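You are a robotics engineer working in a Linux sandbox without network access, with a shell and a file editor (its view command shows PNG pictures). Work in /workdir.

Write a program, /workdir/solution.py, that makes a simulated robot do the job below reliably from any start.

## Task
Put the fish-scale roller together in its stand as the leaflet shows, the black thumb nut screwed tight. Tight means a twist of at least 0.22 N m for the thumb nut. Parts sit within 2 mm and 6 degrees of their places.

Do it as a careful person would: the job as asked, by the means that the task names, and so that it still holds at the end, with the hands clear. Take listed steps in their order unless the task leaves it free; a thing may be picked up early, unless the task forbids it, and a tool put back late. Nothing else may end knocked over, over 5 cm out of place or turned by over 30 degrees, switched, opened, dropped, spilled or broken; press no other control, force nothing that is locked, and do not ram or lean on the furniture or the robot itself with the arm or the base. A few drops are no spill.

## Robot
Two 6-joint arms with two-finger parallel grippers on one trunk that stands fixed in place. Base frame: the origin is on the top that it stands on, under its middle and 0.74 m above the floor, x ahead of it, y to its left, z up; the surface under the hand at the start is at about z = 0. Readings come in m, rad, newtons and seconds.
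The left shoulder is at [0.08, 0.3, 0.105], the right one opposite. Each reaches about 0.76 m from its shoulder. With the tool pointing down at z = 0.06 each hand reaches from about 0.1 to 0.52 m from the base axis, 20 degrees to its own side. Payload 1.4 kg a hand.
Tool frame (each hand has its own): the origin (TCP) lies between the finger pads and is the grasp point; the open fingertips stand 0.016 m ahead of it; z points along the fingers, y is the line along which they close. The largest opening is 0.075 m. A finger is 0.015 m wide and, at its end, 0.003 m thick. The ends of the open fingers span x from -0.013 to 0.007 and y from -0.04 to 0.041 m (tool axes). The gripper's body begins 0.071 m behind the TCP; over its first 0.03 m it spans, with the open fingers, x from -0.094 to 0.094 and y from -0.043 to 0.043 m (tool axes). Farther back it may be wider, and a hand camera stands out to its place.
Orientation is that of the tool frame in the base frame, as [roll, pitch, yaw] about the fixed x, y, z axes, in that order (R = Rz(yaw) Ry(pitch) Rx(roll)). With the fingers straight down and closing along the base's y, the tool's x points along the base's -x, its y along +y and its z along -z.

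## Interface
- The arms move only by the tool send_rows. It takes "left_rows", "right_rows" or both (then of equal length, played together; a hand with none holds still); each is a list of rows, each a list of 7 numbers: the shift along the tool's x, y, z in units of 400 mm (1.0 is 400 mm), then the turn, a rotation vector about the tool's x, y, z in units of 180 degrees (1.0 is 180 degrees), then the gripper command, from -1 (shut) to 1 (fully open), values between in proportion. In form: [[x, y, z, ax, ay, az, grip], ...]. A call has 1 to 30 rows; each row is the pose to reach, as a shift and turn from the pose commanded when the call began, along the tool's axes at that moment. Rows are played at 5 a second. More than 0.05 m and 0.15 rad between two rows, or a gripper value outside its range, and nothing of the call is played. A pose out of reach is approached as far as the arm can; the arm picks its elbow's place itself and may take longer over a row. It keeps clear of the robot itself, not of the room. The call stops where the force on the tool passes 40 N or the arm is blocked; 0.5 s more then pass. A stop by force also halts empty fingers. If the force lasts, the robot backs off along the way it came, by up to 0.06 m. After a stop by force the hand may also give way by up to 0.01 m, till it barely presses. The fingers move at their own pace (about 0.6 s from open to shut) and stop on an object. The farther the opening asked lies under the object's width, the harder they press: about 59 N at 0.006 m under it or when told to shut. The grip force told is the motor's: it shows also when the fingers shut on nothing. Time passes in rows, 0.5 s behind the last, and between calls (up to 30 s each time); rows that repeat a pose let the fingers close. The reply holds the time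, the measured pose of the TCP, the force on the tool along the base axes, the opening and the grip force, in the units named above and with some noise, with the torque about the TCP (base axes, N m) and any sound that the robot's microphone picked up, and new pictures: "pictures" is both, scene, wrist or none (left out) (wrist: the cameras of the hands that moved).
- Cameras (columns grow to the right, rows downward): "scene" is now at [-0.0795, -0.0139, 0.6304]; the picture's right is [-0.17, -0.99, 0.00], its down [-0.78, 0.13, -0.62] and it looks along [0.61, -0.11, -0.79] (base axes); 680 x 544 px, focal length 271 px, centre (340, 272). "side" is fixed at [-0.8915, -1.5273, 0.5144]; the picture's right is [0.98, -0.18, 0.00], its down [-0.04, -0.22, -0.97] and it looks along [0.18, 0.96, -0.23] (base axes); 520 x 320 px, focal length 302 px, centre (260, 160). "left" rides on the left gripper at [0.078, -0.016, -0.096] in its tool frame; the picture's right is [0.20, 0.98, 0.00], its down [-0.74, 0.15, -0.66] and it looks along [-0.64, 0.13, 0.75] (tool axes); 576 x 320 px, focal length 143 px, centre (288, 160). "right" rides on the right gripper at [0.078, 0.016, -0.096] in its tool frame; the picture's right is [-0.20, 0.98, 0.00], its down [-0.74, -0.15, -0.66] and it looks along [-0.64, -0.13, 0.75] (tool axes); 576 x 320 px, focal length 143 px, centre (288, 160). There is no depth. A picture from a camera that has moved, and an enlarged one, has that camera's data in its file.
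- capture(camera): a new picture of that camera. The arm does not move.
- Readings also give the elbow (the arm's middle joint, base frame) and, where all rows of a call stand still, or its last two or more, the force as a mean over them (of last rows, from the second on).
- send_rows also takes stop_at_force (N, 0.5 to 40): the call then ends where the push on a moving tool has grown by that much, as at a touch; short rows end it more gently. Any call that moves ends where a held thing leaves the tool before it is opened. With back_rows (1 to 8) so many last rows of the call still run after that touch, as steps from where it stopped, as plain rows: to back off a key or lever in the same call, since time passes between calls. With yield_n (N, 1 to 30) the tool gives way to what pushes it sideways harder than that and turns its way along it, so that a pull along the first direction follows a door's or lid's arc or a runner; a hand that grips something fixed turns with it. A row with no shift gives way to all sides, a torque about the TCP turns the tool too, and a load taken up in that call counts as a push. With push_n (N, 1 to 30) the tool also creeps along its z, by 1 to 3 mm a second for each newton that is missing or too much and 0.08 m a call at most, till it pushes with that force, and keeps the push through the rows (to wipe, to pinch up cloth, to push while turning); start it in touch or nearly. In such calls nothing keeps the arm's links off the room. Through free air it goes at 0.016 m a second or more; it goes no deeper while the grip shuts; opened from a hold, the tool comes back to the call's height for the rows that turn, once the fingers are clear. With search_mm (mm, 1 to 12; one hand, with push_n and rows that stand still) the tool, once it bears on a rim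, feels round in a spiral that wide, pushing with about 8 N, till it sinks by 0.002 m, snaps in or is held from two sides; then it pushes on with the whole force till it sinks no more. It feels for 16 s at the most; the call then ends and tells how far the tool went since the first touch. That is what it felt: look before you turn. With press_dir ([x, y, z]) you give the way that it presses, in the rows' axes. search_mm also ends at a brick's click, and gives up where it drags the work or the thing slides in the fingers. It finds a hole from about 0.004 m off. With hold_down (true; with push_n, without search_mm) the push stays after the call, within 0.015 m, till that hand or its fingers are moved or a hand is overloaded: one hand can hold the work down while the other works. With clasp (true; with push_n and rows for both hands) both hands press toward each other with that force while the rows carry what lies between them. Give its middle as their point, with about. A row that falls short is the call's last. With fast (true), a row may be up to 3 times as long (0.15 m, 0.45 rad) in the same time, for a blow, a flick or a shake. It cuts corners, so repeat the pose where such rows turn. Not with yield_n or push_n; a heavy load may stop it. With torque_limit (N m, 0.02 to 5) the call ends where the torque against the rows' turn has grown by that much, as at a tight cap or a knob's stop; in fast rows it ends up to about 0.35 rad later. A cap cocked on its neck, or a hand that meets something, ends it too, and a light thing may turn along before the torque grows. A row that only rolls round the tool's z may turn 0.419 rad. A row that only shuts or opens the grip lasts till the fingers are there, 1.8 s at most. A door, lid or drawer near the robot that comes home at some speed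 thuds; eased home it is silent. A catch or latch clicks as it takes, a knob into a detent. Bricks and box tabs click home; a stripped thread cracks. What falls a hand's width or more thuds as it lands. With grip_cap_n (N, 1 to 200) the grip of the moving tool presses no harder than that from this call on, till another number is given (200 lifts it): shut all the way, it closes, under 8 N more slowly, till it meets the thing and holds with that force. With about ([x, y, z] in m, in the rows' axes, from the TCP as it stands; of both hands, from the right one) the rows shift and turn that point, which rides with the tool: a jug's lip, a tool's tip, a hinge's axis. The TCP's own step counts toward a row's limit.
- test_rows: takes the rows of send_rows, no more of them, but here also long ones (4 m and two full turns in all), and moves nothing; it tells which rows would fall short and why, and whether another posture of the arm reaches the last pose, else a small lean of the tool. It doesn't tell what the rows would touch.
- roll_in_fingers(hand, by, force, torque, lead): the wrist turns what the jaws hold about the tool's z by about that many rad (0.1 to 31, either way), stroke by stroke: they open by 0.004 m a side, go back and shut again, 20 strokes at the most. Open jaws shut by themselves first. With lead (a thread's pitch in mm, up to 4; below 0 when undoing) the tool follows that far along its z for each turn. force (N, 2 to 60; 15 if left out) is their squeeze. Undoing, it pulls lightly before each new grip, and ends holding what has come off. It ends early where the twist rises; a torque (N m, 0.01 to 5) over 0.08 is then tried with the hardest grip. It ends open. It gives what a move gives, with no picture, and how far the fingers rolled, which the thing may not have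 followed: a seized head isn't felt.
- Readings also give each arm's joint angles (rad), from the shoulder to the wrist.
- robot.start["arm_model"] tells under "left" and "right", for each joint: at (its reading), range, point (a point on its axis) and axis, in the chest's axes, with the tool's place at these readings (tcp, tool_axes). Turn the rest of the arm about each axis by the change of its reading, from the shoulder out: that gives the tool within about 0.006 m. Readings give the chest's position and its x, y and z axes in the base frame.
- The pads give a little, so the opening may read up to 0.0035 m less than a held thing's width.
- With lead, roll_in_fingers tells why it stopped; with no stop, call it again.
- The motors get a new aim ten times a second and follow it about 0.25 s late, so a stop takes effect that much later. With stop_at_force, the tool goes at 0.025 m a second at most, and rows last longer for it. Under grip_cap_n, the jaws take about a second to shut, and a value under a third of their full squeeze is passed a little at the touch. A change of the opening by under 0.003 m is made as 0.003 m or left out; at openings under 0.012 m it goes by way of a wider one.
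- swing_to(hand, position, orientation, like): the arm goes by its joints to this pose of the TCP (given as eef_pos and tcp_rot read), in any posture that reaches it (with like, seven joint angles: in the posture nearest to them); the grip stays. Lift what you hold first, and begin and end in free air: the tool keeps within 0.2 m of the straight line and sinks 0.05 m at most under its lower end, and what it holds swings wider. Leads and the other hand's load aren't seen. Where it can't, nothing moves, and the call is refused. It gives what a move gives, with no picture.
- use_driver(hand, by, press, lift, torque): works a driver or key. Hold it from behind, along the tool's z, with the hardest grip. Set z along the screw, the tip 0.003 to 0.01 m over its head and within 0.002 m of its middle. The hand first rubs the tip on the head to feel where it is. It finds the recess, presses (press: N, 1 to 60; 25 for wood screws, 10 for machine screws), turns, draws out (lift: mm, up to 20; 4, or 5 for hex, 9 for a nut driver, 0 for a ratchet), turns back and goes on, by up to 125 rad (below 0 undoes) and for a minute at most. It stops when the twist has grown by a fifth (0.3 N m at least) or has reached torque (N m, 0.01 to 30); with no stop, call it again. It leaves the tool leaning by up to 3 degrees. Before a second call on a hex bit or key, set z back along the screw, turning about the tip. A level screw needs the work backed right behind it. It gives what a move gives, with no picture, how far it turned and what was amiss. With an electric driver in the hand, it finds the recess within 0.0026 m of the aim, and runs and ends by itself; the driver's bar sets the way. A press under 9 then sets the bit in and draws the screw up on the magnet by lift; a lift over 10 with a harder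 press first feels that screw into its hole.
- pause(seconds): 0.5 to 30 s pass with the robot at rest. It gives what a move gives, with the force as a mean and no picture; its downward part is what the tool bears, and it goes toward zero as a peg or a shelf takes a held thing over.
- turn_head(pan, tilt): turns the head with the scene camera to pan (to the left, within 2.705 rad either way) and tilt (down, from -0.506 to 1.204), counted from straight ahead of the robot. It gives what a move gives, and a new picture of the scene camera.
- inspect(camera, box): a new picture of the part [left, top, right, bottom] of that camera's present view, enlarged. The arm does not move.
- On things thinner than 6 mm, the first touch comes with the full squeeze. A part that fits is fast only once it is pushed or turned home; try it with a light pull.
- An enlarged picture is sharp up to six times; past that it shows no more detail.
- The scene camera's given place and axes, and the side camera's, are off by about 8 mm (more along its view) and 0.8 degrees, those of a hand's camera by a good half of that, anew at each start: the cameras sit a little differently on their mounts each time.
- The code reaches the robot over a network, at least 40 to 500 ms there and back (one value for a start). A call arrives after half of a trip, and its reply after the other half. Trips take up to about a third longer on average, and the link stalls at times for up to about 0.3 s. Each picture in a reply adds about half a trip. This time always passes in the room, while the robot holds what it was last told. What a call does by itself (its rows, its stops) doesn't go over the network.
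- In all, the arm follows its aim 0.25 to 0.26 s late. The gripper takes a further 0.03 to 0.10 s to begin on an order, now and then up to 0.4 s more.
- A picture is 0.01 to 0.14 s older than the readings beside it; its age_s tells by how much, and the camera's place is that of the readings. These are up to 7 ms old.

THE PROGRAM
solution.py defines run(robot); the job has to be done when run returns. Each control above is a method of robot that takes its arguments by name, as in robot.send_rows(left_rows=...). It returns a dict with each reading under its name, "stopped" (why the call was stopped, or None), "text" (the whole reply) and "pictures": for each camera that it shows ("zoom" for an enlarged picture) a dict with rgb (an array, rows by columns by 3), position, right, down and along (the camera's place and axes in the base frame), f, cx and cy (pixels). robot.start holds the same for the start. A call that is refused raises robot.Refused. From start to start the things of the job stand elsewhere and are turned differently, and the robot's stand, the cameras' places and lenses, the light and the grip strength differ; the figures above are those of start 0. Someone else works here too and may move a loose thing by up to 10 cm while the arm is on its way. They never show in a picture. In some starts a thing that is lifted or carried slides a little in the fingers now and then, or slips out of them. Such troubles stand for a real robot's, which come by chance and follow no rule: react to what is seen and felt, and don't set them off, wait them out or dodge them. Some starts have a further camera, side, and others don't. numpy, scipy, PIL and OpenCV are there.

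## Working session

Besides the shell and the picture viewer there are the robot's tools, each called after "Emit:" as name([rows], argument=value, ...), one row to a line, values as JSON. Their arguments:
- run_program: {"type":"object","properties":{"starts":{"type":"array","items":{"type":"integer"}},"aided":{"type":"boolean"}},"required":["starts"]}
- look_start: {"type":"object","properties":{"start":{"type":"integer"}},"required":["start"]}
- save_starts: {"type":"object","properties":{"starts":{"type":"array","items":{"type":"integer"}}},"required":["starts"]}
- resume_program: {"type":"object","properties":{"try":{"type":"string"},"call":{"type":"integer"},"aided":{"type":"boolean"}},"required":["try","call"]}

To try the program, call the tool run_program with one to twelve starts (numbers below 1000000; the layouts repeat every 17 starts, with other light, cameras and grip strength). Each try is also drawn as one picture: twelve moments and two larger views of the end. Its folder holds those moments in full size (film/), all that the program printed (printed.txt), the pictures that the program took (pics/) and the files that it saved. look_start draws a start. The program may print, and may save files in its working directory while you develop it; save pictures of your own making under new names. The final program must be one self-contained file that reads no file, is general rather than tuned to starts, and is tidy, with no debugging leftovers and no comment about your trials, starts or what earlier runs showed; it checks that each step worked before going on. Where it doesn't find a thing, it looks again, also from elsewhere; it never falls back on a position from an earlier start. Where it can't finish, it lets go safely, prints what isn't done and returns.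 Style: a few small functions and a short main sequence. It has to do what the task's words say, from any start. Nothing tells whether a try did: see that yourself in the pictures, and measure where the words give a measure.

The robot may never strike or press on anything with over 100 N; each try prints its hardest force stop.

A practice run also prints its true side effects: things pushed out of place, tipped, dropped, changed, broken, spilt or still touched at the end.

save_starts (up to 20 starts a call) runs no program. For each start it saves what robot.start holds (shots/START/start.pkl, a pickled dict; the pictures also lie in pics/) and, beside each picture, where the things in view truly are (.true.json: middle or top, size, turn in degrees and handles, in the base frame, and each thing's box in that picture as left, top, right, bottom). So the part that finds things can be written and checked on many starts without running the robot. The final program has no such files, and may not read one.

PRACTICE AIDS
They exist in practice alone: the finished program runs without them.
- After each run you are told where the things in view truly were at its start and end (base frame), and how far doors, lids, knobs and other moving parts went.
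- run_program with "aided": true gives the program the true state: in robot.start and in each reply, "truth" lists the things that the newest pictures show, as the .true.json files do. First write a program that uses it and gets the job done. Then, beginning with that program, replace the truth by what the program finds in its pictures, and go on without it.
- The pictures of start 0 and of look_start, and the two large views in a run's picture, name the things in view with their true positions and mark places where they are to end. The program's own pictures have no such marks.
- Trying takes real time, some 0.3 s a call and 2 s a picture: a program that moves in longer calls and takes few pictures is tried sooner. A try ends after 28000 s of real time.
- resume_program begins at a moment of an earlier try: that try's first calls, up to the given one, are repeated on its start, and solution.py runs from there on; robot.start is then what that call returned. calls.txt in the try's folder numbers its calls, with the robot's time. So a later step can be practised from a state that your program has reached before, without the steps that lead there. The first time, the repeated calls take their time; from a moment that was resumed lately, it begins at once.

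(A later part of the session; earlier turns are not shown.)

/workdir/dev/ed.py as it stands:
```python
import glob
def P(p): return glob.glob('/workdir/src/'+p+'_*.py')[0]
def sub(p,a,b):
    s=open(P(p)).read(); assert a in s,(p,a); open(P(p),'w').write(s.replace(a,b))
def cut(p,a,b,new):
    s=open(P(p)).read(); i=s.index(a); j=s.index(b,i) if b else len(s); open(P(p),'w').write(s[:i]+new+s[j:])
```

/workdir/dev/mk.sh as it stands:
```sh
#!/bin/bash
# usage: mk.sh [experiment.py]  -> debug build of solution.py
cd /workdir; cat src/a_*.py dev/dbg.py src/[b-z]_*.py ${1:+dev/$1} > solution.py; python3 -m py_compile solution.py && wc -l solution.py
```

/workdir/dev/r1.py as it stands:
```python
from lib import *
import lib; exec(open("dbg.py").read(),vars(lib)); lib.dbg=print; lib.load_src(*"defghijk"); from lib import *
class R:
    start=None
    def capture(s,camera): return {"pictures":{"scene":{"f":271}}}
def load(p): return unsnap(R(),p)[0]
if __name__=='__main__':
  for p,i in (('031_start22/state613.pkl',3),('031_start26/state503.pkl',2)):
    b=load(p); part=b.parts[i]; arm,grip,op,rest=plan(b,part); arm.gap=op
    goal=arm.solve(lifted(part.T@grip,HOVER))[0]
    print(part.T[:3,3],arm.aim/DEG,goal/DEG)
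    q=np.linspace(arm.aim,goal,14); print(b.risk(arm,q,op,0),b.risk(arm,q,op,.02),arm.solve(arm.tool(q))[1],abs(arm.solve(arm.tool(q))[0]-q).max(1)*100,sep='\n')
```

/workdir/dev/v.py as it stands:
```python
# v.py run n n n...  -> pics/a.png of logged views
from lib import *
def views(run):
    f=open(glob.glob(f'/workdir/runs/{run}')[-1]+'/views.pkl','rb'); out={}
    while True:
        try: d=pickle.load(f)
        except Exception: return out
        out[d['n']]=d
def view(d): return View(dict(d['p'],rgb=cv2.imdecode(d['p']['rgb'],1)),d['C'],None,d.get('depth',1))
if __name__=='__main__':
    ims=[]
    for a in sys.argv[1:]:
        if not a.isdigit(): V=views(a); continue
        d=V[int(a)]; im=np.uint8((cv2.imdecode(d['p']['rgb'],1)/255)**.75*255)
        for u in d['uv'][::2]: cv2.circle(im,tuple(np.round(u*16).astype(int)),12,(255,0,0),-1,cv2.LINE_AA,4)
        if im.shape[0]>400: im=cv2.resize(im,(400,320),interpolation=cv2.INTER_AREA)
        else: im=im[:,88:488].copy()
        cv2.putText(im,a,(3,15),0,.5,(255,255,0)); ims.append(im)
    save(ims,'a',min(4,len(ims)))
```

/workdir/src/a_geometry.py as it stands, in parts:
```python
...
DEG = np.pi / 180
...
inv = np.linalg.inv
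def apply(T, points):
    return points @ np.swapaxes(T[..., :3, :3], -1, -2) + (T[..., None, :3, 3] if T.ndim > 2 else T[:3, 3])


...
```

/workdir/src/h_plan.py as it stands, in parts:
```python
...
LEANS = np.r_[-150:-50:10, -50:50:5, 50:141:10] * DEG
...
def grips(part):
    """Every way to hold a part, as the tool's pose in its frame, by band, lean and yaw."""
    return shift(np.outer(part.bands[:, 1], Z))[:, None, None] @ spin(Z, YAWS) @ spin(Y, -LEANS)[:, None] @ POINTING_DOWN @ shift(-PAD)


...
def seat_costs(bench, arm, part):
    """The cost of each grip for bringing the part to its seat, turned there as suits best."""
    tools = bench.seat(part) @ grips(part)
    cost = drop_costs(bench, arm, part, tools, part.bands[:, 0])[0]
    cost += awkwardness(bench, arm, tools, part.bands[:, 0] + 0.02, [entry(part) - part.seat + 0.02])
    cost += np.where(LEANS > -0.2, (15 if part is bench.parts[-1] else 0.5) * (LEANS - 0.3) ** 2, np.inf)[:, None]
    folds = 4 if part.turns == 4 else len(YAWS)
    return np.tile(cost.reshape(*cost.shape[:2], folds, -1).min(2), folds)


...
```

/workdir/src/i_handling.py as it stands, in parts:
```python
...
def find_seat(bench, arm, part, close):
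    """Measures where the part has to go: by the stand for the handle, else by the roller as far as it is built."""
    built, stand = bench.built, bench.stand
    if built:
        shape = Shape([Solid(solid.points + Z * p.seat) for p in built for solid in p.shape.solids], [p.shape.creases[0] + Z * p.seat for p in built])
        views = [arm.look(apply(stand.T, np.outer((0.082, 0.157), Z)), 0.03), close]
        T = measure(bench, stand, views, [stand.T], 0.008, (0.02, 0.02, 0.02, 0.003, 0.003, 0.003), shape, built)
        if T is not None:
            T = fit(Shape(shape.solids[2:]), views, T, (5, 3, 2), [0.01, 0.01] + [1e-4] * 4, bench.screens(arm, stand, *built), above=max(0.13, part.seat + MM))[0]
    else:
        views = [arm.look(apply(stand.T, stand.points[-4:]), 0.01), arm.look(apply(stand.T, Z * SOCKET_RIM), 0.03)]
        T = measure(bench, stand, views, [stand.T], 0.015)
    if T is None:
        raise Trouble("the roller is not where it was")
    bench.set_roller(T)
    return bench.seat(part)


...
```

```bash
cd /workdir/dev; python3 v.py '034*58' 35 36 44 45 47 48; cat ../src/b_models.py ../src/c_vision.py; grep -v "^search\|^  *ease\|^  measure [a-z ]* scene\|^sight" ../runs/034_start58/dbg.txt | awk '/^look round 412/{p=1} p' | cut -c1-120 | head -50
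```

```text
# ---------------------------------------------------------------- the things of the job

class Thing:
    """A thing of the job. Its frame lies in the middle of its underside; T is None while it is not found."""

    def __init__(self, name, shape, bulk, turns):
        self.name, self.shape, self.bulk, self.turns, self.T = name, shape, bulk, turns, None
        self.points = np.concatenate([solid.points for solid in bulk])


class Part(Thing):
    """A part of the roller. It may be held at any of its bands (width, height), and ends with its underside at seat."""

    def __init__(self, name, shape, bulk, turns, colour, bands, seat):
        super().__init__(name, shape, bulk, turns)
        self.colour, self.bands, self.seat = colour, np.multiply(bands, MM), seat * MM
        self.width, self.height = 2 * self.points[:, 0].max(), self.points[:, 2].max()
        self.middle = bulk[0].points.mean(0)
        self.missed = []  # places where a hand went for it in vain


def ring(name, colour, width, height, seat):
    r = width / 2
    shape = Shape([rod(r, 0, height, 0.6)], [loop(circle(radius, z)) for z in (height, 0) for radius in (r - 0.6, 6.1)])
    bands = [(width, z) for z in np.linspace(height / 2, height - 2.5, 3)]
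    return Part(name, shape, [rod(r + 0.4, 0, height, n=12)], 0, colour, bands, seat)


def make_handle():
    grip = Solid(rectangle(8.5, 8.5, -2, 1), rectangle(12, 12, 1.6, 4), rectangle(12, 12, 75.6, 4))
    collar = Solid(circle(13.7, 75.6), circle(16, 79.2), circle(16, 83.5), circle(15.5, 84))
    shape = Shape([grip, collar, rod(4.9, 84, 152, 0.8), rod(3.6, 152, 164, 0.7)], [loop(circle(15.5, 84)), loop(rectangle(12, 12, 1.6, 4))])
    bulk = [block(12, 12, 0, 78, 4), rod(16.4, 78, 84, n=12), rod(5.3, 84, 164, n=8)]
    return Part("handle", shape, bulk, 4, (-0.1, -0.8, 0.1), [(32, 81), (10, 102), (10, 124), (29, 50), (29, 28)], 12)


def make_nut():
    flutes = 1 + np.outer(0.033 * (np.cos(np.arange(64) * np.pi / 4) - 1), (1, 1, 0))
    knob = Fluted(circle(17.35, 3.8, 64) * flutes, circle(17.35, 17.15, 64) * flutes, circle(14, 20, 64))
    shape = Shape([knob], [loop(circle(14, 20)), loop(circle(4.5, 0))])
    return Part("thumb nut", shape, [rod(17, 0, 20, n=12)], 8, "black", [(34, 11), (34, 14), (34, 17)], 172)


def make_parts():
    """The parts in the leaflet's order."""
    return [make_handle(),
            ring("lower stitch disc", "white", 47.9, 8, 96),
            ring("narrow spacer", (-0.7, 0, 0.4), 34, 10, 104),
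            ring("scale drum", (0.7, 0.1, -0.9), 45, 26, 114),
            ring("wide spacer", (-0.45, 0.25, -0.5), 34, 16, 140),
            ring("upper stitch disc", "white", 47.9, 8, 156),
            make_nut()]


def make_stand():
    creases = [loop(rectangle(50, 50, 45)), loop(rectangle(12.45, 12.45, 45))]
    return Thing("stand", Shape([], creases), [block(65, 65, 0, 8), block(50, 50, 8, 45)], 4)


def make_pan():
    creases = [loop(rectangle(114, 159, 14, 14)), loop(rectangle(95, 135, 8, at=(-6, -9))),
               loop(rectangle(25, 25, 32, at=(-15, 95))), loop(rectangle(13, 13, 32, at=(-15, 95)))]
    corners = np.array([(115, 151), (106, 160), (-106, 160), (-115, 151), (-115, -151), (-106, -160), (106, -160), (115, -151)])
    rim = [Solid(*[np.c_[ends * k, [z, z]] * MM for k in (0.965, 1) for z in (0, 15)]) for ends in loop(corners)]
    pegs = [Solid(circle(11, 8, 8, at), circle(11, 18, 8, at), circle(4.5, 25, 8, at))
            for at in ((-60, 20), (45, 20), (-60, -45), (-60, -110), (45, -110))]
    return Thing("pan", Shape([], creases), [block(108, 153, 0, 8, 14), block(25, 25, 8, 32, at=(-15, 95)), *rim, *pegs], 1)


def make_leaflet():
    def panel(half, low, high):
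        return loop(np.array([(x, 0.4545 * up - 96.5, 0.892 * up) for x, up in ((-half, low), (half, low), (half, high), (-half, high))]) * MM)
    bulk = Solid(rectangle(210, 97, 0), rectangle(210, 2, 266, at=(0, 39)))
    return Thing("leaflet", Shape([], [panel(210, 0, 297), panel(200, 10, 267), panel(200, 97, 182)]), [bulk], 1)


# ---------------------------------------------------------------- pictures

FINEST = 0.3 * MM  # pictures are shrunk till a pixel spans at least this


def camera_pose(picture):
    return frame([picture["right"], picture["down"], picture["along"]], picture["position"])


class View:
    """A picture together with the pose of its camera."""

    def __init__(self, picture, T, eye=None, depth=1.0):
        scale = min(1, round(32 * depth / FINEST / picture["f"]) / 32)
        self.T, self.eye, self.f, self.grains = T, eye, picture["f"] * scale, {}
        self.picture, self.depth = picture, depth  #DBG
        self.centre = np.array([picture["cx"], picture["cy"]]) * scale - 0.5
        self.rgb = cv2.resize(np.asarray(picture["rgb"], np.float32) / 255, None, fx=scale, fy=scale, interpolation=cv2.INTER_AREA)
        self.size = np.array(self.rgb.shape[1::-1])
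        self.lab = cv2.GaussianBlur(cv2.cvtColor(self.rgb, cv2.COLOR_RGB2Lab), (0, 0), 0.7) * np.float32([1, 1.5, 1.5])

    def pixels(self, local):
        return local[..., :2] / np.maximum(local[..., 2:], 1e-3) * self.f + self.centre

    def project(self, points):
        return self.pixels(apply(inv(self.T), points))

    def shows(self, points):
        uv = self.project(points)
        return ((uv > 3) & (uv < self.size - 4)).all(-1)

    def ground(self, uv, z):
        """The points at height z that these pixels show."""
        d = (np.asarray(uv, float) - self.centre) / self.f
        ray = np.concatenate([d, np.ones_like(d[..., :1])], axis=-1) @ self.T[:3, :3].T
        return self.T[:3, 3] + ray * (z - self.T[2, 3]) / ray[..., 2:]

    def grain(self, scale):
        if scale not in self.grains:
            self.grains[scale] = grain(self.lab, scale)
        return self.grains[scale]


def grain(image, scale):
    """Which way the edges of an image run, at a scale in pixels: the cosine and sine of twice their normal's angle."""
    soft = cv2.GaussianBlur(image, (0, 0), 0.6 * scale) * scale
    twice = np.sum((cv2.Sobel(soft, -1, 1, 0) + 1j * cv2.Sobel(soft, -1, 0, 1)) ** 2, axis=2)
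    twice /= abs(twice) + 200
    return cv2.GaussianBlur(np.float32(np.dstack([twice.real, twice.imag])), (0, 0), 0.7 * scale)


def sample(image, uv):
    grid = np.float32(uv).reshape(-1, uv.shape[-2], 2)
    values = cv2.remap(image, grid[..., 0], grid[..., 1], cv2.INTER_LINEAR, borderMode=cv2.BORDER_REPLICATE)
    return values.reshape(*uv.shape[:-1], -1)


def nearest_edges(view, uv, normals, reach):
    """How far along each normal the picture has its nearest clear edge, and how clear that is."""
    steps = np.arange(-reach - 1, reach + 1.01, 0.5)
    across = uv[:, None] + steps[:, None] * normals[:, None]
    profile = sum(sample(view.lab, across + k * normals[:, None, ::-1] * (1, -1)) for k in (-1.2, 0, 1.2)) / 3
    slope = np.linalg.norm(profile[:, 2:] - profile[:, :-2], axis=2)
    before, here, after, steps = slope[:, :-2], slope[:, 1:-1], slope[:, 2:], steps[2:-2]
    peak = (here >= before) & (here >= after)
    best = np.arange(len(uv)), (peak * np.sqrt(here) * np.exp(-0.7 * (steps / reach) ** 2)).argmax(1)
    a, b, c = before[best], here[best], after[best]
    fraction = np.clip((c - a) / np.maximum(2 * b - a - c, 1e-6), -1, 1)
    return steps[best[1]] + 0.25 * fraction, np.clip((b - 0.6) / 3, 0, 1) * peak.any(1)


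def edge_rates(view, T, points, normals):
    """How the edge points move along their normals as the thing turns and shifts."""
    M = inv(view.T) @ T
    local = apply(M, points)
    rate = (np.c_[normals, -(normals * local[:, :2]).sum(1) / local[:, 2]] * view.f / local[:, 2:]) @ M[:3, :3]
    return np.c_[np.cross(points, rate), rate]


def fit(shape, views, T, reaches=(10, 6, 3, 2), spread=(0.2, 0.2, 0.2, 0.02, 0.02, 0.02), screens=(), above=-1):
    """Moves a shape onto the edges in the views. Gives its pose, the share of edges that match, and the certainty."""
    guess, prior = T, np.diag(1 / np.square(spread))
    for reach in reaches:
        found = [(view, *shape.edges(view, T, screens, above=above)) for view in views]
        found = [(edge_rates(view, T, points, normals), *nearest_edges(view, uv, normals, reach))
                 for view, points, uv, normals in found if len(points) > 8]
        if not found:
            return T, 0.0, prior
        rates, miss, clear = map(np.concatenate, zip(*found))
        step, pull = np.zeros(6), prior @ offset(guess, T)
        for scale in np.geomspace(reach / 1.5, max(0.5, reach / 5), 6):
            weight = clear / (1 + ((miss - rates @ step) / scale) ** 2) ** 2 / (2 * scale) ** 2
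            certainty = rates.T @ (rates * weight[:, None]) + prior
            step = np.linalg.solve(certainty, rates.T @ (weight * miss) - pull)
        T = moved(T, step)
    return T, np.mean((abs(miss - rates @ step) < 1) & (clear > 0.2)), certainty


def slide(shape, view, T, span, screens=()):
    """Shifts a shape across the view, by up to span, to where its edges match best. Gives its pose and a score."""
    points, uv, normals = shape.edges(view, T, screens, gap=7)
    if len(points) <= 8:
        return T, 0.0
    metres = apply(inv(view.T) @ T, points)[:, 2].mean() / view.f
    stride = int(span / metres / 14) + 1
    steps = np.arange(-span / metres, span / metres + 0.1, stride)
    shifts = np.stack(np.meshgrid(steps, steps), axis=-1).reshape(-1, 2)
    twice = (normals @ (1, 1j)) ** 2
    score = (sample(view.grain(stride), uv + shifts[:, None]) * np.c_[twice.real, twice.imag]).sum(2).clip(0).mean(1)
    return shift(view.T[:3, :2] @ shifts[score.argmax()] * metres) @ T, score.max()


look round 412.1 0 [225. 312.  -0.] [610. 192.   6.] [330. -89.   1.] None [ 354. -135.   16.] [288. -30.  17.] [ 271. -
  measure handle right 0.95 0.84 [ 0.2 -0.3 -0.3  0.3  0.2  0.1] #59 t747
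  measure stand right 1.00 0.55 [ 0.2  0.1 -0.1 -0.1 -0.  -0.2] #60 t748 #61 t748
  line up [ 0.58  1.63 -1.02 -8.2  -0.22  5.15] [-5.6 -8.2 -1.9]
  measure handle right 0.96 0.85 [-0.1  0.3  0.5 -0.4 -0.2 -0.1] #62 t753
  measure stand right 1.00 0.47 [-0.2  0.2  0.1 -0.1 -0.  -0.4] #63 t755 #64 t755
  line up [ 0.09 -0.02  0.47 -0.58  0.89 -0.47] [2.3 4.1 0.3]
  lower 0.024 [-0.3 -1.3  0.1  3.8 -1.3  8.8] [-1.7 -2.9 -0.9]
   wriggle [-0.2 -1.8  0.1  3.6 -1.8  8.6] [-1.5 -2.5 -0.8] [-0.02 -0.05  0.08]
   wriggle [-0.2 -0.9  7.2 -4.5 -2.4  9.3] [-0.7 -1.2 -0.4] [-0.09  0.06 -0.05]
   wriggle [ -0.6  -1.  -11.5  -4.2  -0.9   1. ] [ 2.9  2.1 -0.8] [-0.03 -0.08  0.13]
  measure handle right 0.96 0.84 [ 0.  -0.6 10.5  1.2  0.2  0.5] #65 t784
  measure stand right 0.00 0.00 [ 0. -0. -0.  0.  0.  0.] #66 t785 #67 t785
TROUBLE the roller is not where it was
  measure handle right 0.94 0.84 [-0.1  0.4  0.5 -0.6 -0.1 -0.2] #68 t793
look round 504.1 0 [225. 312.  -0.] [610. 192.   6.] [332. -91.  -2.] [ 132. -272.   15.] [ 354. -135.   16.] [288. -30.
plan handle right 0.96 pick 0.40 band 0 lean 70 open 0.056 tilt 83 
  measure handle right 0.92 0.99 [ 5.7  5.2  7.5 -5.3 -0.3 -1. ] #79 t860
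  measure handle right 0.90 0.99 [-0.   0.   0.4 -0.3  0.9  0.2] #80 t864
  measure handle right 0.93 0.99 [-0.2 -0.   0.5 -0.3 -0.1 -0.1] #81 t868
  gripped 0.0308 [ 0.7  0.2 -0.2] 36.2
  measure handle right 0.93 0.99 [-0.2  0.6  2.1 -0.2  0.1 -0.2] #82 t876
  measure handle right 0.93 0.99 [-0.5 -0.4  0.1  0.4 -0.4 -0.2] #83 t887
  measure stand right 1.00 0.79 [ 0.1 -0.8  0.   1.5 -1.1 -0.2] #84 t888 #85 t888
  line up [ 2.27 -0.73 -1.   -0.63  8.82  3.58] [-2.3 -6.  -1.7]
  measure handle right 0.93 0.93 [ 0.3  0.1  0.  -0.1  0.2 -0. ] #86 t893
  measure stand right 1.00 0.61 [ 0.   0.2  0.1 -1.3 -0.2 -0.5] #87 t894 #88 t894
  line up [ 1.42  0.06 -0.1  -0.36  3.7  -8.89] [ 0.7  0.1 -2. ]
  measure handle right 0.93 0.99 [-0.1 -0.   0.1 -0.   0.   0. ] #89 t898
  measure stand right 1.00 0.76 [ 0.  -0.1 -0.2  0.4 -1.1  0.3] #90 t899 #91 t899
  line up [ 1.16 -0.08  0.11  1.35  4.33 -5.02] [-1.2 -1.7 -0.7]
  measure handle right 0.93 0.99 [-0.1 -0.  -0.2  0.  -0.2 -0. ] #92 t904
  measure stand right 1.00 0.78 [-0.  -0.   0.1  0.   0.1  0.1] #93 t905 #94 t905
  line up [ 0.08 -0.08 -0.48 -1.81 -0.48 -1.25] [ 0.5 -0.7  0.1]
  measure handle right 0.93 0.99 [-0.  -0.   0.1  0.   0.  -0. ] #95 t909
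  measure stand right 1.00 0.77 [-0.  -0.   0.   0.1  1.3  0.1] #96 t910 #97 t910
  line up [ 0.36  0.03  0.04 -0.41  1.76 -1.72] [-1.1 -2.8 -1.3]
  lower 0.024 [-1.3  0.3  0.  -1.7 -4.6  8.6] [-1.7 -1.5 -1.2]
   wriggle [ 0.2 -0.1 -0.4  0.7 -0.9 -4.3] [-1.8 -4.6 -2.2] [ 0.08 -0.02  0.05]
  lower 0.011 [-0.4  0.  -0.  -1.2 -0.9  0.9] [-1.7 -3.5 -0.7]
  lower 0.0015 [-0.1  0.1 -0.  -0.3 -1.   1.4] [-0.2  0.6 -1.2]
  measure handle right 0.90 0.67 [ 1.   0.3 -0.1 -0.2  0.9  0.3] #98 t936
  measure handle right 0.99 0.99 [-0.5  1.4 30.  -2.  -3.5 -0.4] #99 t942
look round 628.2 1 [225. 312.  -0.] [610. 192.   6.] [332. -91.  -2.] [ 354. -135.   16.] [288. -30.  17.] [ 271. -139. 
plan lower stitch disc left 1.69 pick 0.44 band 0 lean 30 open 0.072 tilt 0 
  measure lower stitch disc left 0.90 1.00 [-0.9 -0.2  0.  -0.6 -3.1  8.6] #109 t960
  measure lower stitch disc left 0.85 1.00 [ 0.  -0.  -0.  -0.3 -0.   0.1] #110 t963
  measure lower stitch disc left 0.96 1.00 [-0.1  0.   0.  -0.3 -0.3 -0.2] #111 t966
  measure lower stitch disc left 0.95 1.00 [ 0.   0.  -0.  -0.1 -0.  -0.3] #112 t969
  gripped 0.046 [-3.   5.   0.1] 36.3
```

View /workdir/pics/a.png

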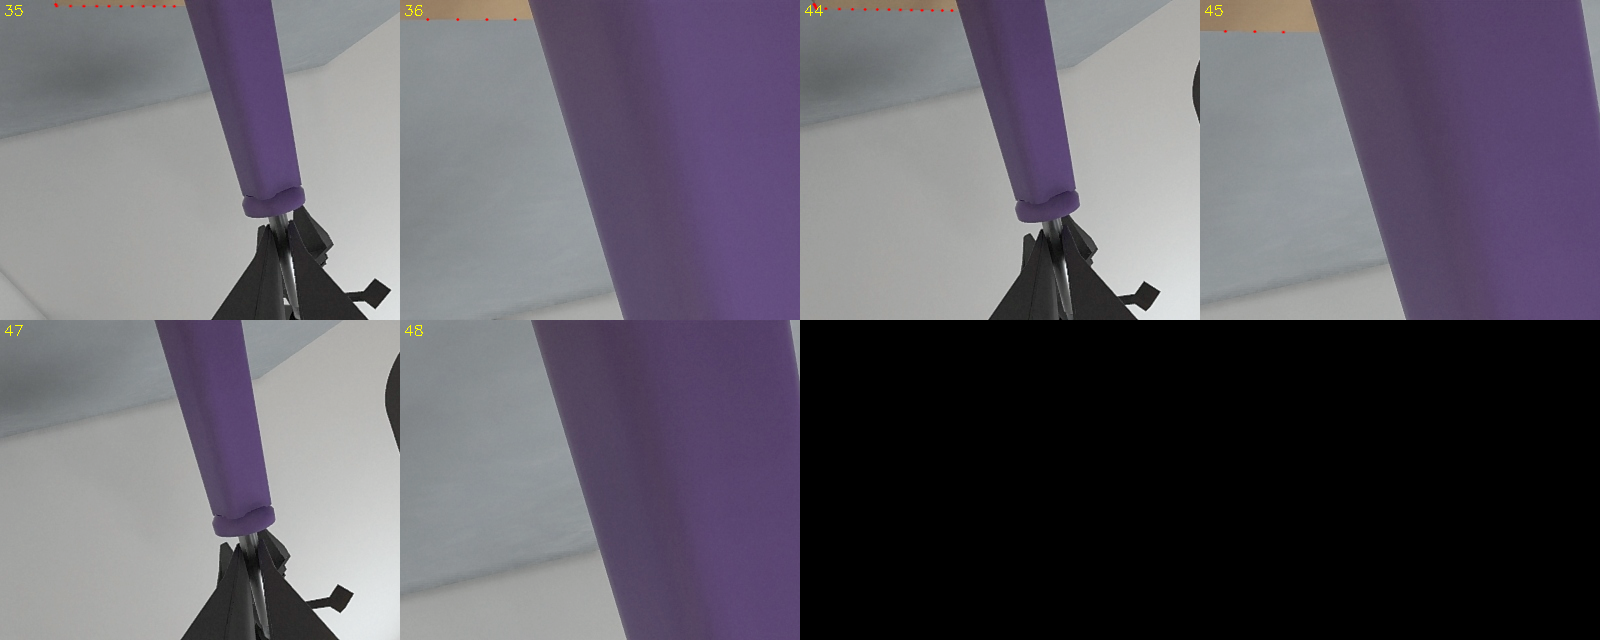

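```bash
cd /workdir/dev; python3 -c "
from r1 import *
b=load('034_start58/state301.pkl'); a=b.arms[1]; p=b.parts[0]
L=apply(inv(grips(p)[:,:,0]@a.mount),Z*-0.01); k=(LEANS>-.2)&(LEANS<1.8)
print(LEANS[k]/DEG); print((L[...,1]/L[...,2])[:,k])
print(np.array([seat_costs(b,a,p).min(2)[:,k]]))
"; cat ../runs/03[234]*/dbg.txt | grep "^plan handle" | grep -v "\[" | sed 's/.*band/band/; s/open.*//' | sort | uniq -c
```

```text
     22 band 0 lean 60 
      5 band 0 lean 70 
      2 band 0 lean 80 
      2 band 1 lean 60 
      1 band 1 lean 80 Traceback (most recent call last):
  File "<string>", line 4, in <module>
    L=apply(inv(grips(p)[:,:,0]@a.mount),Z*-0.01); k=(LEANS>-.2)&(LEANS<1.8)
  File "/workdir/src/a_geometry.py", line 61, in apply
    return points @ np.swapaxes(T[..., :3, :3], -1, -2) + (T[..., None, :3, 3] if T.ndim > 2 else T[:3, 3])
           ~~~~~~~~~~~~~~~~~~~~~~~~~~~~~~~~~~~~~~~~~~~~~^~~~~~~~~~~~~~~~~~~~~~~~~~~~~~~~~~~~~~~~~~~~~~~~~~~
ValueError: operands could not be broadcast together with shapes (5,40,3) (5,40,1,3) 
```

```bash
cd /workdir/dev; python3 -c "
from r1 import *
b=load('034_start58/state301.pkl'); a=b.arms[1]; p=b.parts[0]; p.T=None
L=inv(grips(p)[:,:,0]@a.mount)[...,:3,3]; k=(LEANS>.3)&(LEANS<1.8)
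print(LEANS[k]/DEG); print((L[...,1]/L[...,2])[:,k])
for a in b.arms: print(np.array([seat_costs(b,a,p).min(2)[:,k]]))
"; cat ../src/a_geometry.py ../src/e_search.py
```

```text
[ 20.  25.  30.  35.  40.  45.  50.  60.  70.  80.  90. 100.]
[[-0.46 -0.5  -0.53 -0.57 -0.61 -0.64 -0.68 -0.74 -0.8  -0.85 -0.86 -0.84]
 [-0.54 -0.58 -0.63 -0.68 -0.73 -0.78 -0.84 -0.95 -1.06 -1.18 -1.28 -1.33]
 [-0.61 -0.66 -0.72 -0.79 -0.85 -0.93 -1.   -1.18 -1.39 -1.64 -1.95 -2.33]
 [-0.33 -0.35 -0.37 -0.39 -0.41 -0.43 -0.44 -0.46 -0.48 -0.47 -0.46 -0.42]
 [-0.22 -0.24 -0.25 -0.25 -0.26 -0.27 -0.27 -0.28 -0.28 -0.27 -0.26 -0.23]]
[[[ 0.07  0.07  0.09  0.14  0.22  0.32  0.48   inf   inf   inf   inf   inf]
  [ 0.11  0.16  0.18  0.2   0.27  0.41  0.74   inf   inf   inf   inf   inf]
  [ 0.1   0.07  0.13  0.29  0.37  0.62  2.23   inf   inf   inf   inf   inf]
  [ 0.08  0.09  0.12  0.16  0.21  0.3   0.47 10.65   inf   inf   inf   inf]
  [  inf   inf   inf   inf   inf   inf   inf   inf   inf   inf   inf   inf]]]
[[[ inf  inf  inf  inf  inf  inf  inf 4.66 0.56 1.55  inf  inf]
  [ inf  inf  inf  inf  inf  inf  inf 4.91 0.51 0.77 3.31  inf]
  [ inf  inf  inf  inf  inf  inf  inf  inf 0.56 0.7  1.1  6.4 ]
  [ inf  inf  inf  inf  inf  inf  inf 0.82 3.44  inf  inf  inf]
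  [ inf  inf  inf  inf  inf  inf  inf  inf  inf  inf  inf  inf]]]
"""Puts the fish-scale roller together in its stand and screws the thumb nut tight.

Things are found by fitting their outlines to pictures. Both arms and the head camera are first
calibrated against the stand; each part is then picked, measured in the hand, lined up and set down.
Poses are 4 x 4 matrices in metres; the sizes of things are written in millimetres.
"""
import re
from contextlib import suppress

import cv2
import numpy as np
from scipy.optimize import least_squares
from scipy.sparse.csgraph import dijkstra
from scipy.spatial import ConvexHull
from scipy.spatial.transform import Rotation

MM = 1e-3
DEG = np.pi / 180
X, Y, Z = np.eye(3)


class Trouble(Exception):
    """A step did not work out."""


class Blocked(Trouble):
    """The robot would not go the way asked."""


# ---------------------------------------------------------------- poses

def unit(v):
    return v / np.linalg.norm(v, axis=-1, keepdims=True)


def pose(turn=(0, 0, 0), at=(0, 0, 0)):
    """The pose, or array of poses, with this rotation vector and position."""
    turn, at = np.broadcast_arrays(np.asarray(turn, float), np.asarray(at, float))
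    T = np.zeros(turn.shape[:-1] + (4, 4))
    T[..., :3, :3] = Rotation.from_rotvec(turn.reshape(-1, 3).copy()).as_matrix().reshape(turn.shape + (3,))
    T[..., :3, 3], T[..., 3, 3] = at, 1
    return T


def spin(axis, angle):
    return pose(np.multiply.outer(angle, axis))


def shift(at):
    return pose(at=at)


def frame(axes, at):
    return pose(Rotation.from_matrix(np.transpose(axes)).as_rotvec(), at)


inv = np.linalg.inv


def apply(T, points):
    return points @ np.swapaxes(T[..., :3, :3], -1, -2) + (T[..., None, :3, 3] if T.ndim > 2 else T[:3, 3])


def moved(T, step):
    return T @ pose(step[..., :3], step[..., 3:])


def offset(A, B):
    """The turn and shift that lead from A to B, in A's axes."""
    D = inv(A) @ B
    return np.concatenate([Rotation.from_matrix(D[..., :3, :3]).as_rotvec(), D[..., :3, 3]], axis=-1)


def apart(A, B):
    return np.linalg.norm((A - B)[..., :3, 3], axis=-1)


def tilt(T):
    return np.arccos(np.clip(T[..., 2, 2], -1, 1))


def level(T):
    """The pose set flat on the bench."""
    return pose(Z * np.arctan2(T[1, 0], T[0, 0]), T[:3, 3] * (1, 1, 0))


# ---------------------------------------------------------------- shapes

def circle(r, z, n=48, at=(0, 0)):
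    a = np.arange(n) * 2 * np.pi / n
    return np.c_[at[0] + r * np.cos(a), at[1] + r * np.sin(a), np.full(n, z)] * MM


def rectangle(a, b, z, r=0, at=(0, 0)):
    arc = np.linspace(0, np.pi / 2, 4 if r else 1)
    corners = [np.multiply(sign, (a - r, b - r)) + r * np.c_[np.cos(arc + i * np.pi / 2), np.sin(arc + i * np.pi / 2)]
               for i, sign in enumerate([(1, 1), (-1, 1), (-1, -1), (1, -1)])]
    return np.c_[np.concatenate(corners) + at, np.full(4 * len(arc), z)] * MM


def loop(points):
    return np.stack([points, np.roll(points, -1, axis=0)], axis=1)


class Solid:
    """The convex hull of some points."""
    dents = 0.25 * MM  # how far the surface may lie inside the hull

    def __init__(self, *points):
        self.points = np.concatenate(points)
        self.planes = np.unique(ConvexHull(self.points).equations.round(7), axis=0)

    def distance(self, points):
        return (self.planes[:, :3] @ points.reshape(-1, 3).T + self.planes[:, 3:]).max(0).reshape(points.shape[:-1])

    def hides(self, eye, points, slack=0.0):
        start = self.planes[:, :3] @ eye + self.planes[:, 3] + slack
        rate = (points - eye) @ self.planes[:, :3].T
        crossing = -start / np.where(abs(rate) < 1e-12, 1e-12, rate)
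        return np.where(rate < 0, crossing, 0).max(1) < np.where(rate >= 0, crossing, 1).min(1).clip(max=1)

    def outline(self, pixels):
        return self.points[cv2.convexHull(np.float32(pixels), returnPoints=False)[:, 0]]


class Fluted(Solid):
    """A solid made of loops of 64 points, whose outline follows them into the flutes."""
    dents = 0.8 * MM

    def outline(self, pixels):
        corners, trace = cv2.convexHull(np.float32(pixels), returnPoints=False)[:, 0], []
        for a, b in zip(corners, np.roll(corners, -1)):
            steps = (b - a + 32) % 64 - 32
            steps = steps if a // 64 == b // 64 and abs(steps) < 8 else 1
            trace += [a - a % 64 + (a + k) % 64 for k in range(0, steps, np.sign(steps))]
        return self.points[trace]


def rod(r, z0, z1, chamfer=0, n=48, at=(0, 0)):
    return Solid(*[circle(r - c, z, n, at) for c, z in ((chamfer, z0), (0, z0 + chamfer), (0, z1 - chamfer), (chamfer, z1))])


def block(a, b, z0, z1, r=0, at=(0, 0)):
    return Solid(rectangle(a, b, z0, r, at), rectangle(a, b, z1, r, at))


class Shape:
    """What a thing shows in a picture: the outlines of its solids, and its creases."""

    def __init__(self, solids, creases=()):
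        self.solids, self.creases = list(solids), list(creases)

    def edges(self, view, T, screens=(), gap=5, above=-1):
        """Visible edge points: in the thing's frame, in the picture, and their normals there."""
        M = inv(view.T) @ T
        lines = np.concatenate([loop(solid.outline(view.pixels(apply(M, solid.points)))) for solid in self.solids] + self.creases)
        along = np.diff(view.pixels(apply(M, lines)), axis=1)[:, 0]
        length = np.linalg.norm(along, axis=1).clip(1e-6, 1500)
        ends = np.cumsum(length)
        marks = np.arange(gap / 2, ends[-1], max(gap, ends[-1] / 900))
        i = np.searchsorted(ends, marks)
        points = lines[i, 1] + (lines[i, 0] - lines[i, 1]) * ((ends[i] - marks) / length[i])[:, None]
        seen = view.shows(apply(T, points)) & (points[:, 2] > above)
        for solid in self.solids:
            seen[seen] = ~solid.hides(inv(M)[:3, 3], points[seen], solid.dents)
        for solid, P in screens:
            seen[seen] = ~solid.hides(apply(inv(P), view.T[:3, 3]), apply(inv(P) @ T, points[seen]), -1.5 * MM)
        return points[seen], view.pixels(apply(M, points[seen])), unit(along[i[seen], ::-1] * (1, -1) + 1e-9)


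# ---------------------------------------------------------------- finding things

CELL = 3 * MM
TOP = np.stack(np.meshgrid(np.arange(-0.06, 0.9, CELL), np.arange(-0.48, 0.66, CELL)), axis=-1)  # the bench, as a map


def from_above(view, image, z):
    return sample(image, view.project(np.dstack([TOP, np.full(TOP.shape[:2], z)])))


def line_match(top, lines):
    """How well a map's grain runs along these lines, when they are laid at each of its cells."""
    pad = int(abs(lines[..., :2]).max() / CELL) + 2
    stencil = np.zeros((2 * pad + 1, 2 * pad + 1, 2), np.float32)
    for a, b in lines[..., :2] / CELL + pad:
        twice = 2 * np.arctan2(*(b - a)[::-1])
        cv2.line(stencil, a.round().astype(int), b.round().astype(int), (-np.cos(twice), -np.sin(twice)))
    return cv2.matchTemplate(np.pad(top, ((pad, pad), (pad, pad), (0, 0))), stencil, cv2.TM_CCORR)


def find_upright(thing, view):
    """Tries every place and turn on the bench for a large thing. Gives its pose and how well it matches."""
    lines = np.concatenate(thing.shape.creases)
    lines = lines[lines[:, 0, 2] == lines[:, 1, 2]]
    maps, tries = {z: grain(from_above(view, view.lab, z), 1) for z in set(lines[:, 0, 2])}, []
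    for yaw in np.arange(0, 2 * np.pi / thing.turns, 2.8 * CELL / np.linalg.norm(lines[..., :2], axis=2).max()):
        score = sum(line_match(top, apply(spin(Z, yaw), lines[lines[:, 0, 2] == z])) for z, top in maps.items())
        if thing.name == "leaflet":
            score *= unit(TOP + 1e-6) @ (-np.sin(yaw), np.cos(yaw)) > 0.7  # its print faces the robot
        tries.append((score.max(), pose(Z * yaw, [*TOP.reshape(-1, 2)[score.argmax()], 0])))
    tries.sort(key=lambda t: -t[0])
    fits = [fit(thing.shape, [view], T, reaches, (0.04, 0.04, 0.08, 0.04, 0.04, 0.025))
            for _, T in tries[:6] for reaches in ((3, 2, 2), (8, 6, 4, 3, 2, 2))]
    T, match, _ = max(fits, key=lambda f: f[1])
    return level(shift(view.ground(view.project(T[:3, 3]), 0) - T[:3, 3]) @ T), match


def bench_colour(view):
    near = np.pad(TOP[70:290:3, 45:170:3].reshape(-1, 2), ((0, 0), (0, 1)))
    near = near[view.shows(near)]
    return np.median(sample(view.rgb, view.project(near)) if len(near) else view.rgb.reshape(-1, 3), axis=0)


def likeness(view, colour, plain):
    """How much each pixel looks like this colour, given as the logarithm of its ratio to the bench's colour."""
    ratio = np.log((cv2.GaussianBlur(view.rgb, (0, 0), 0.8) + 0.02) / (plain + 0.02))
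    light = ratio.mean(2)
    tint = ratio - light[..., None]
    strength = np.linalg.norm(tint, axis=2) + 1e-6
    if isinstance(colour, str):
        return np.float32(np.clip((light if colour == "white" else -0.8 * light) / 0.25 - 0.6, 0, 1) * np.clip(3 - strength / 0.12, 0, 1))
    return np.float32(np.clip((tint @ unit(colour - np.mean(colour)) / strength - 0.8) / 0.12, 0, 1) * np.clip(strength / 0.15 - 0.8, 0, 1))


def blobs(part, view, plain, screens):
    """The places on the bench that look most like a patch of the part's colour and size, then those that look as round."""
    r = part.width / 2
    patch = from_above(view, likeness(view, part.colour, plain), 0.02)[..., 0]
    roundness = line_match(grain(from_above(view, view.lab, 0.02), 1), loop(circle(0.9 * r / MM, 0, 16)))
    seen = (patch > 0) | (roundness > 0.4 * roundness.max())
    places = np.c_[TOP[seen], np.full(seen.sum(), 0.02)]
    seen[seen] = view.shows(places) & ~np.any([solid.hides(apply(inv(T), view.T[:3, 3]), apply(inv(T), places)) for solid, T in screens], axis=0)
    patch = cv2.GaussianBlur(patch * seen, (0, 0), 0.8 * r / CELL) - 1.5 * cv2.GaussianBlur(patch * seen, (0, 0), 2 * r / CELL)
    for score in (patch, roundness * seen):
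        peaks = (score == cv2.dilate(score, np.ones((9, 9)))) & (score > 0.04)
        yield from (np.r_[at, 0.02] for at in TOP[peaks][np.argsort(-score[peaks])[:6]])


def attitudes(part):
    """Ways in which a part may stand, lean or lie."""
    long = part.points[:, 2].max() > 0.1
    leans = [(0, 1)] + ([(30, 16), (60, 32), (80, 36), (98, 36)] if long else [(20, 6), (40, 10), (65, 12), (90, 16)])
    return [spin(Z, way) @ spin(Y, lean * DEG) @ spin(Z, turn)
            for lean, ways in leans + [(180, 1)] * (part.turns == 8)
            for way in np.arange(ways) * 2 * np.pi / ways
            for turn in (np.arange(3) * 2 * np.pi / 3 / part.turns if part.turns else [0])]


def stands_out(part, view, T, alike):
    """How much more the part's body shows its colour than the surroundings do."""
    rim = Shape(part.shape.solids[:1]).edges(view, T)[1]
    if len(rim) < 8:
        return 0.0
    *inside, outside = (sample(alike, rim.mean(0) + (rim - rim.mean(0)) * k).mean() for k in (0.7, 0.92, 1.35))
    return max(inside) - outside


def doubt(part, view, T):
    """What to take off a match: few parts lie on their side, and a ring seen edge-on looks like any corner."""
    facing = T[:3, 2] @ unit((T - view.T)[:3, 3])
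    return 0.04 * tilt(T) + 0.17 * (abs(facing) < 0.3 and part.turns != 4)


def examine(part, view, at, plain, others):
    """Fits the part, however it lies, to what the view shows round a place. Gives its pose and how well it matches."""
    tries, pixel, alike = [], view.project(at), likeness(view, part.colour, plain)
    for A in attitudes(part):
        height = apply(A, part.middle)[2] - apply(A, part.points)[:, 2].min() + 0.008
        tries.append(slide(part.shape, view, shift(view.ground(pixel, height)) @ A @ shift(-part.middle), 0.012 + part.middle[2] / 2))
    tries.sort(key=lambda t: -t[1])
    fits = [fit(part.shape, [view], T, (6, 4, 3, 2, 2), (0.3, 0.3, 0.3, 0.015, 0.015, 0.015)) for T, _ in tries[:14]]
    fits = [(T, match * min(1, stands_out(part, view, T, alike) / 0.5)) for T, match, _ in fits
            if -0.02 < apply(T, part.points)[:, 2].min() < 0.06
            and all(np.median(solid.distance(apply(inv(P) @ T, part.points))) > -0.002 for solid, P in others)]
    return max([(T, match - doubt(part, view, T)) for T, match in fits], key=lambda f: f[1], default=(None, 0.0))
```

```bash
cd /workdir/dev; cat > e_.py <<'EOF'
from ed import *
sub('h','''    folds = 4 if''','''    underside = inv(grips(part) @ arm.mount)[..., :3, 3]
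    cost += 20 * (abs(underside[..., 1] / underside[..., 2]) - 0.9).clip(0)  # the camera has to see where it goes in
    folds = 4 if''')
sub('i','''    built, stand = bench.built, bench.stand
''','''    built, stand, spread = bench.built, bench.stand, (0.02, 0.02, 0.02, 0.003, 0.003, 0.003)
''')
sub('i','0.008, (0.02, 0.02, 0.02, 0.003, 0.003, 0.003), shape, built)','0.008, spread, shape, built)')
sub('i','views, [stand.T], 0.015)','views, [stand.T], 0.015, spread)')
EOF
python3 e_.py; ./mk.sh
```

```text
1497 solution.py
```

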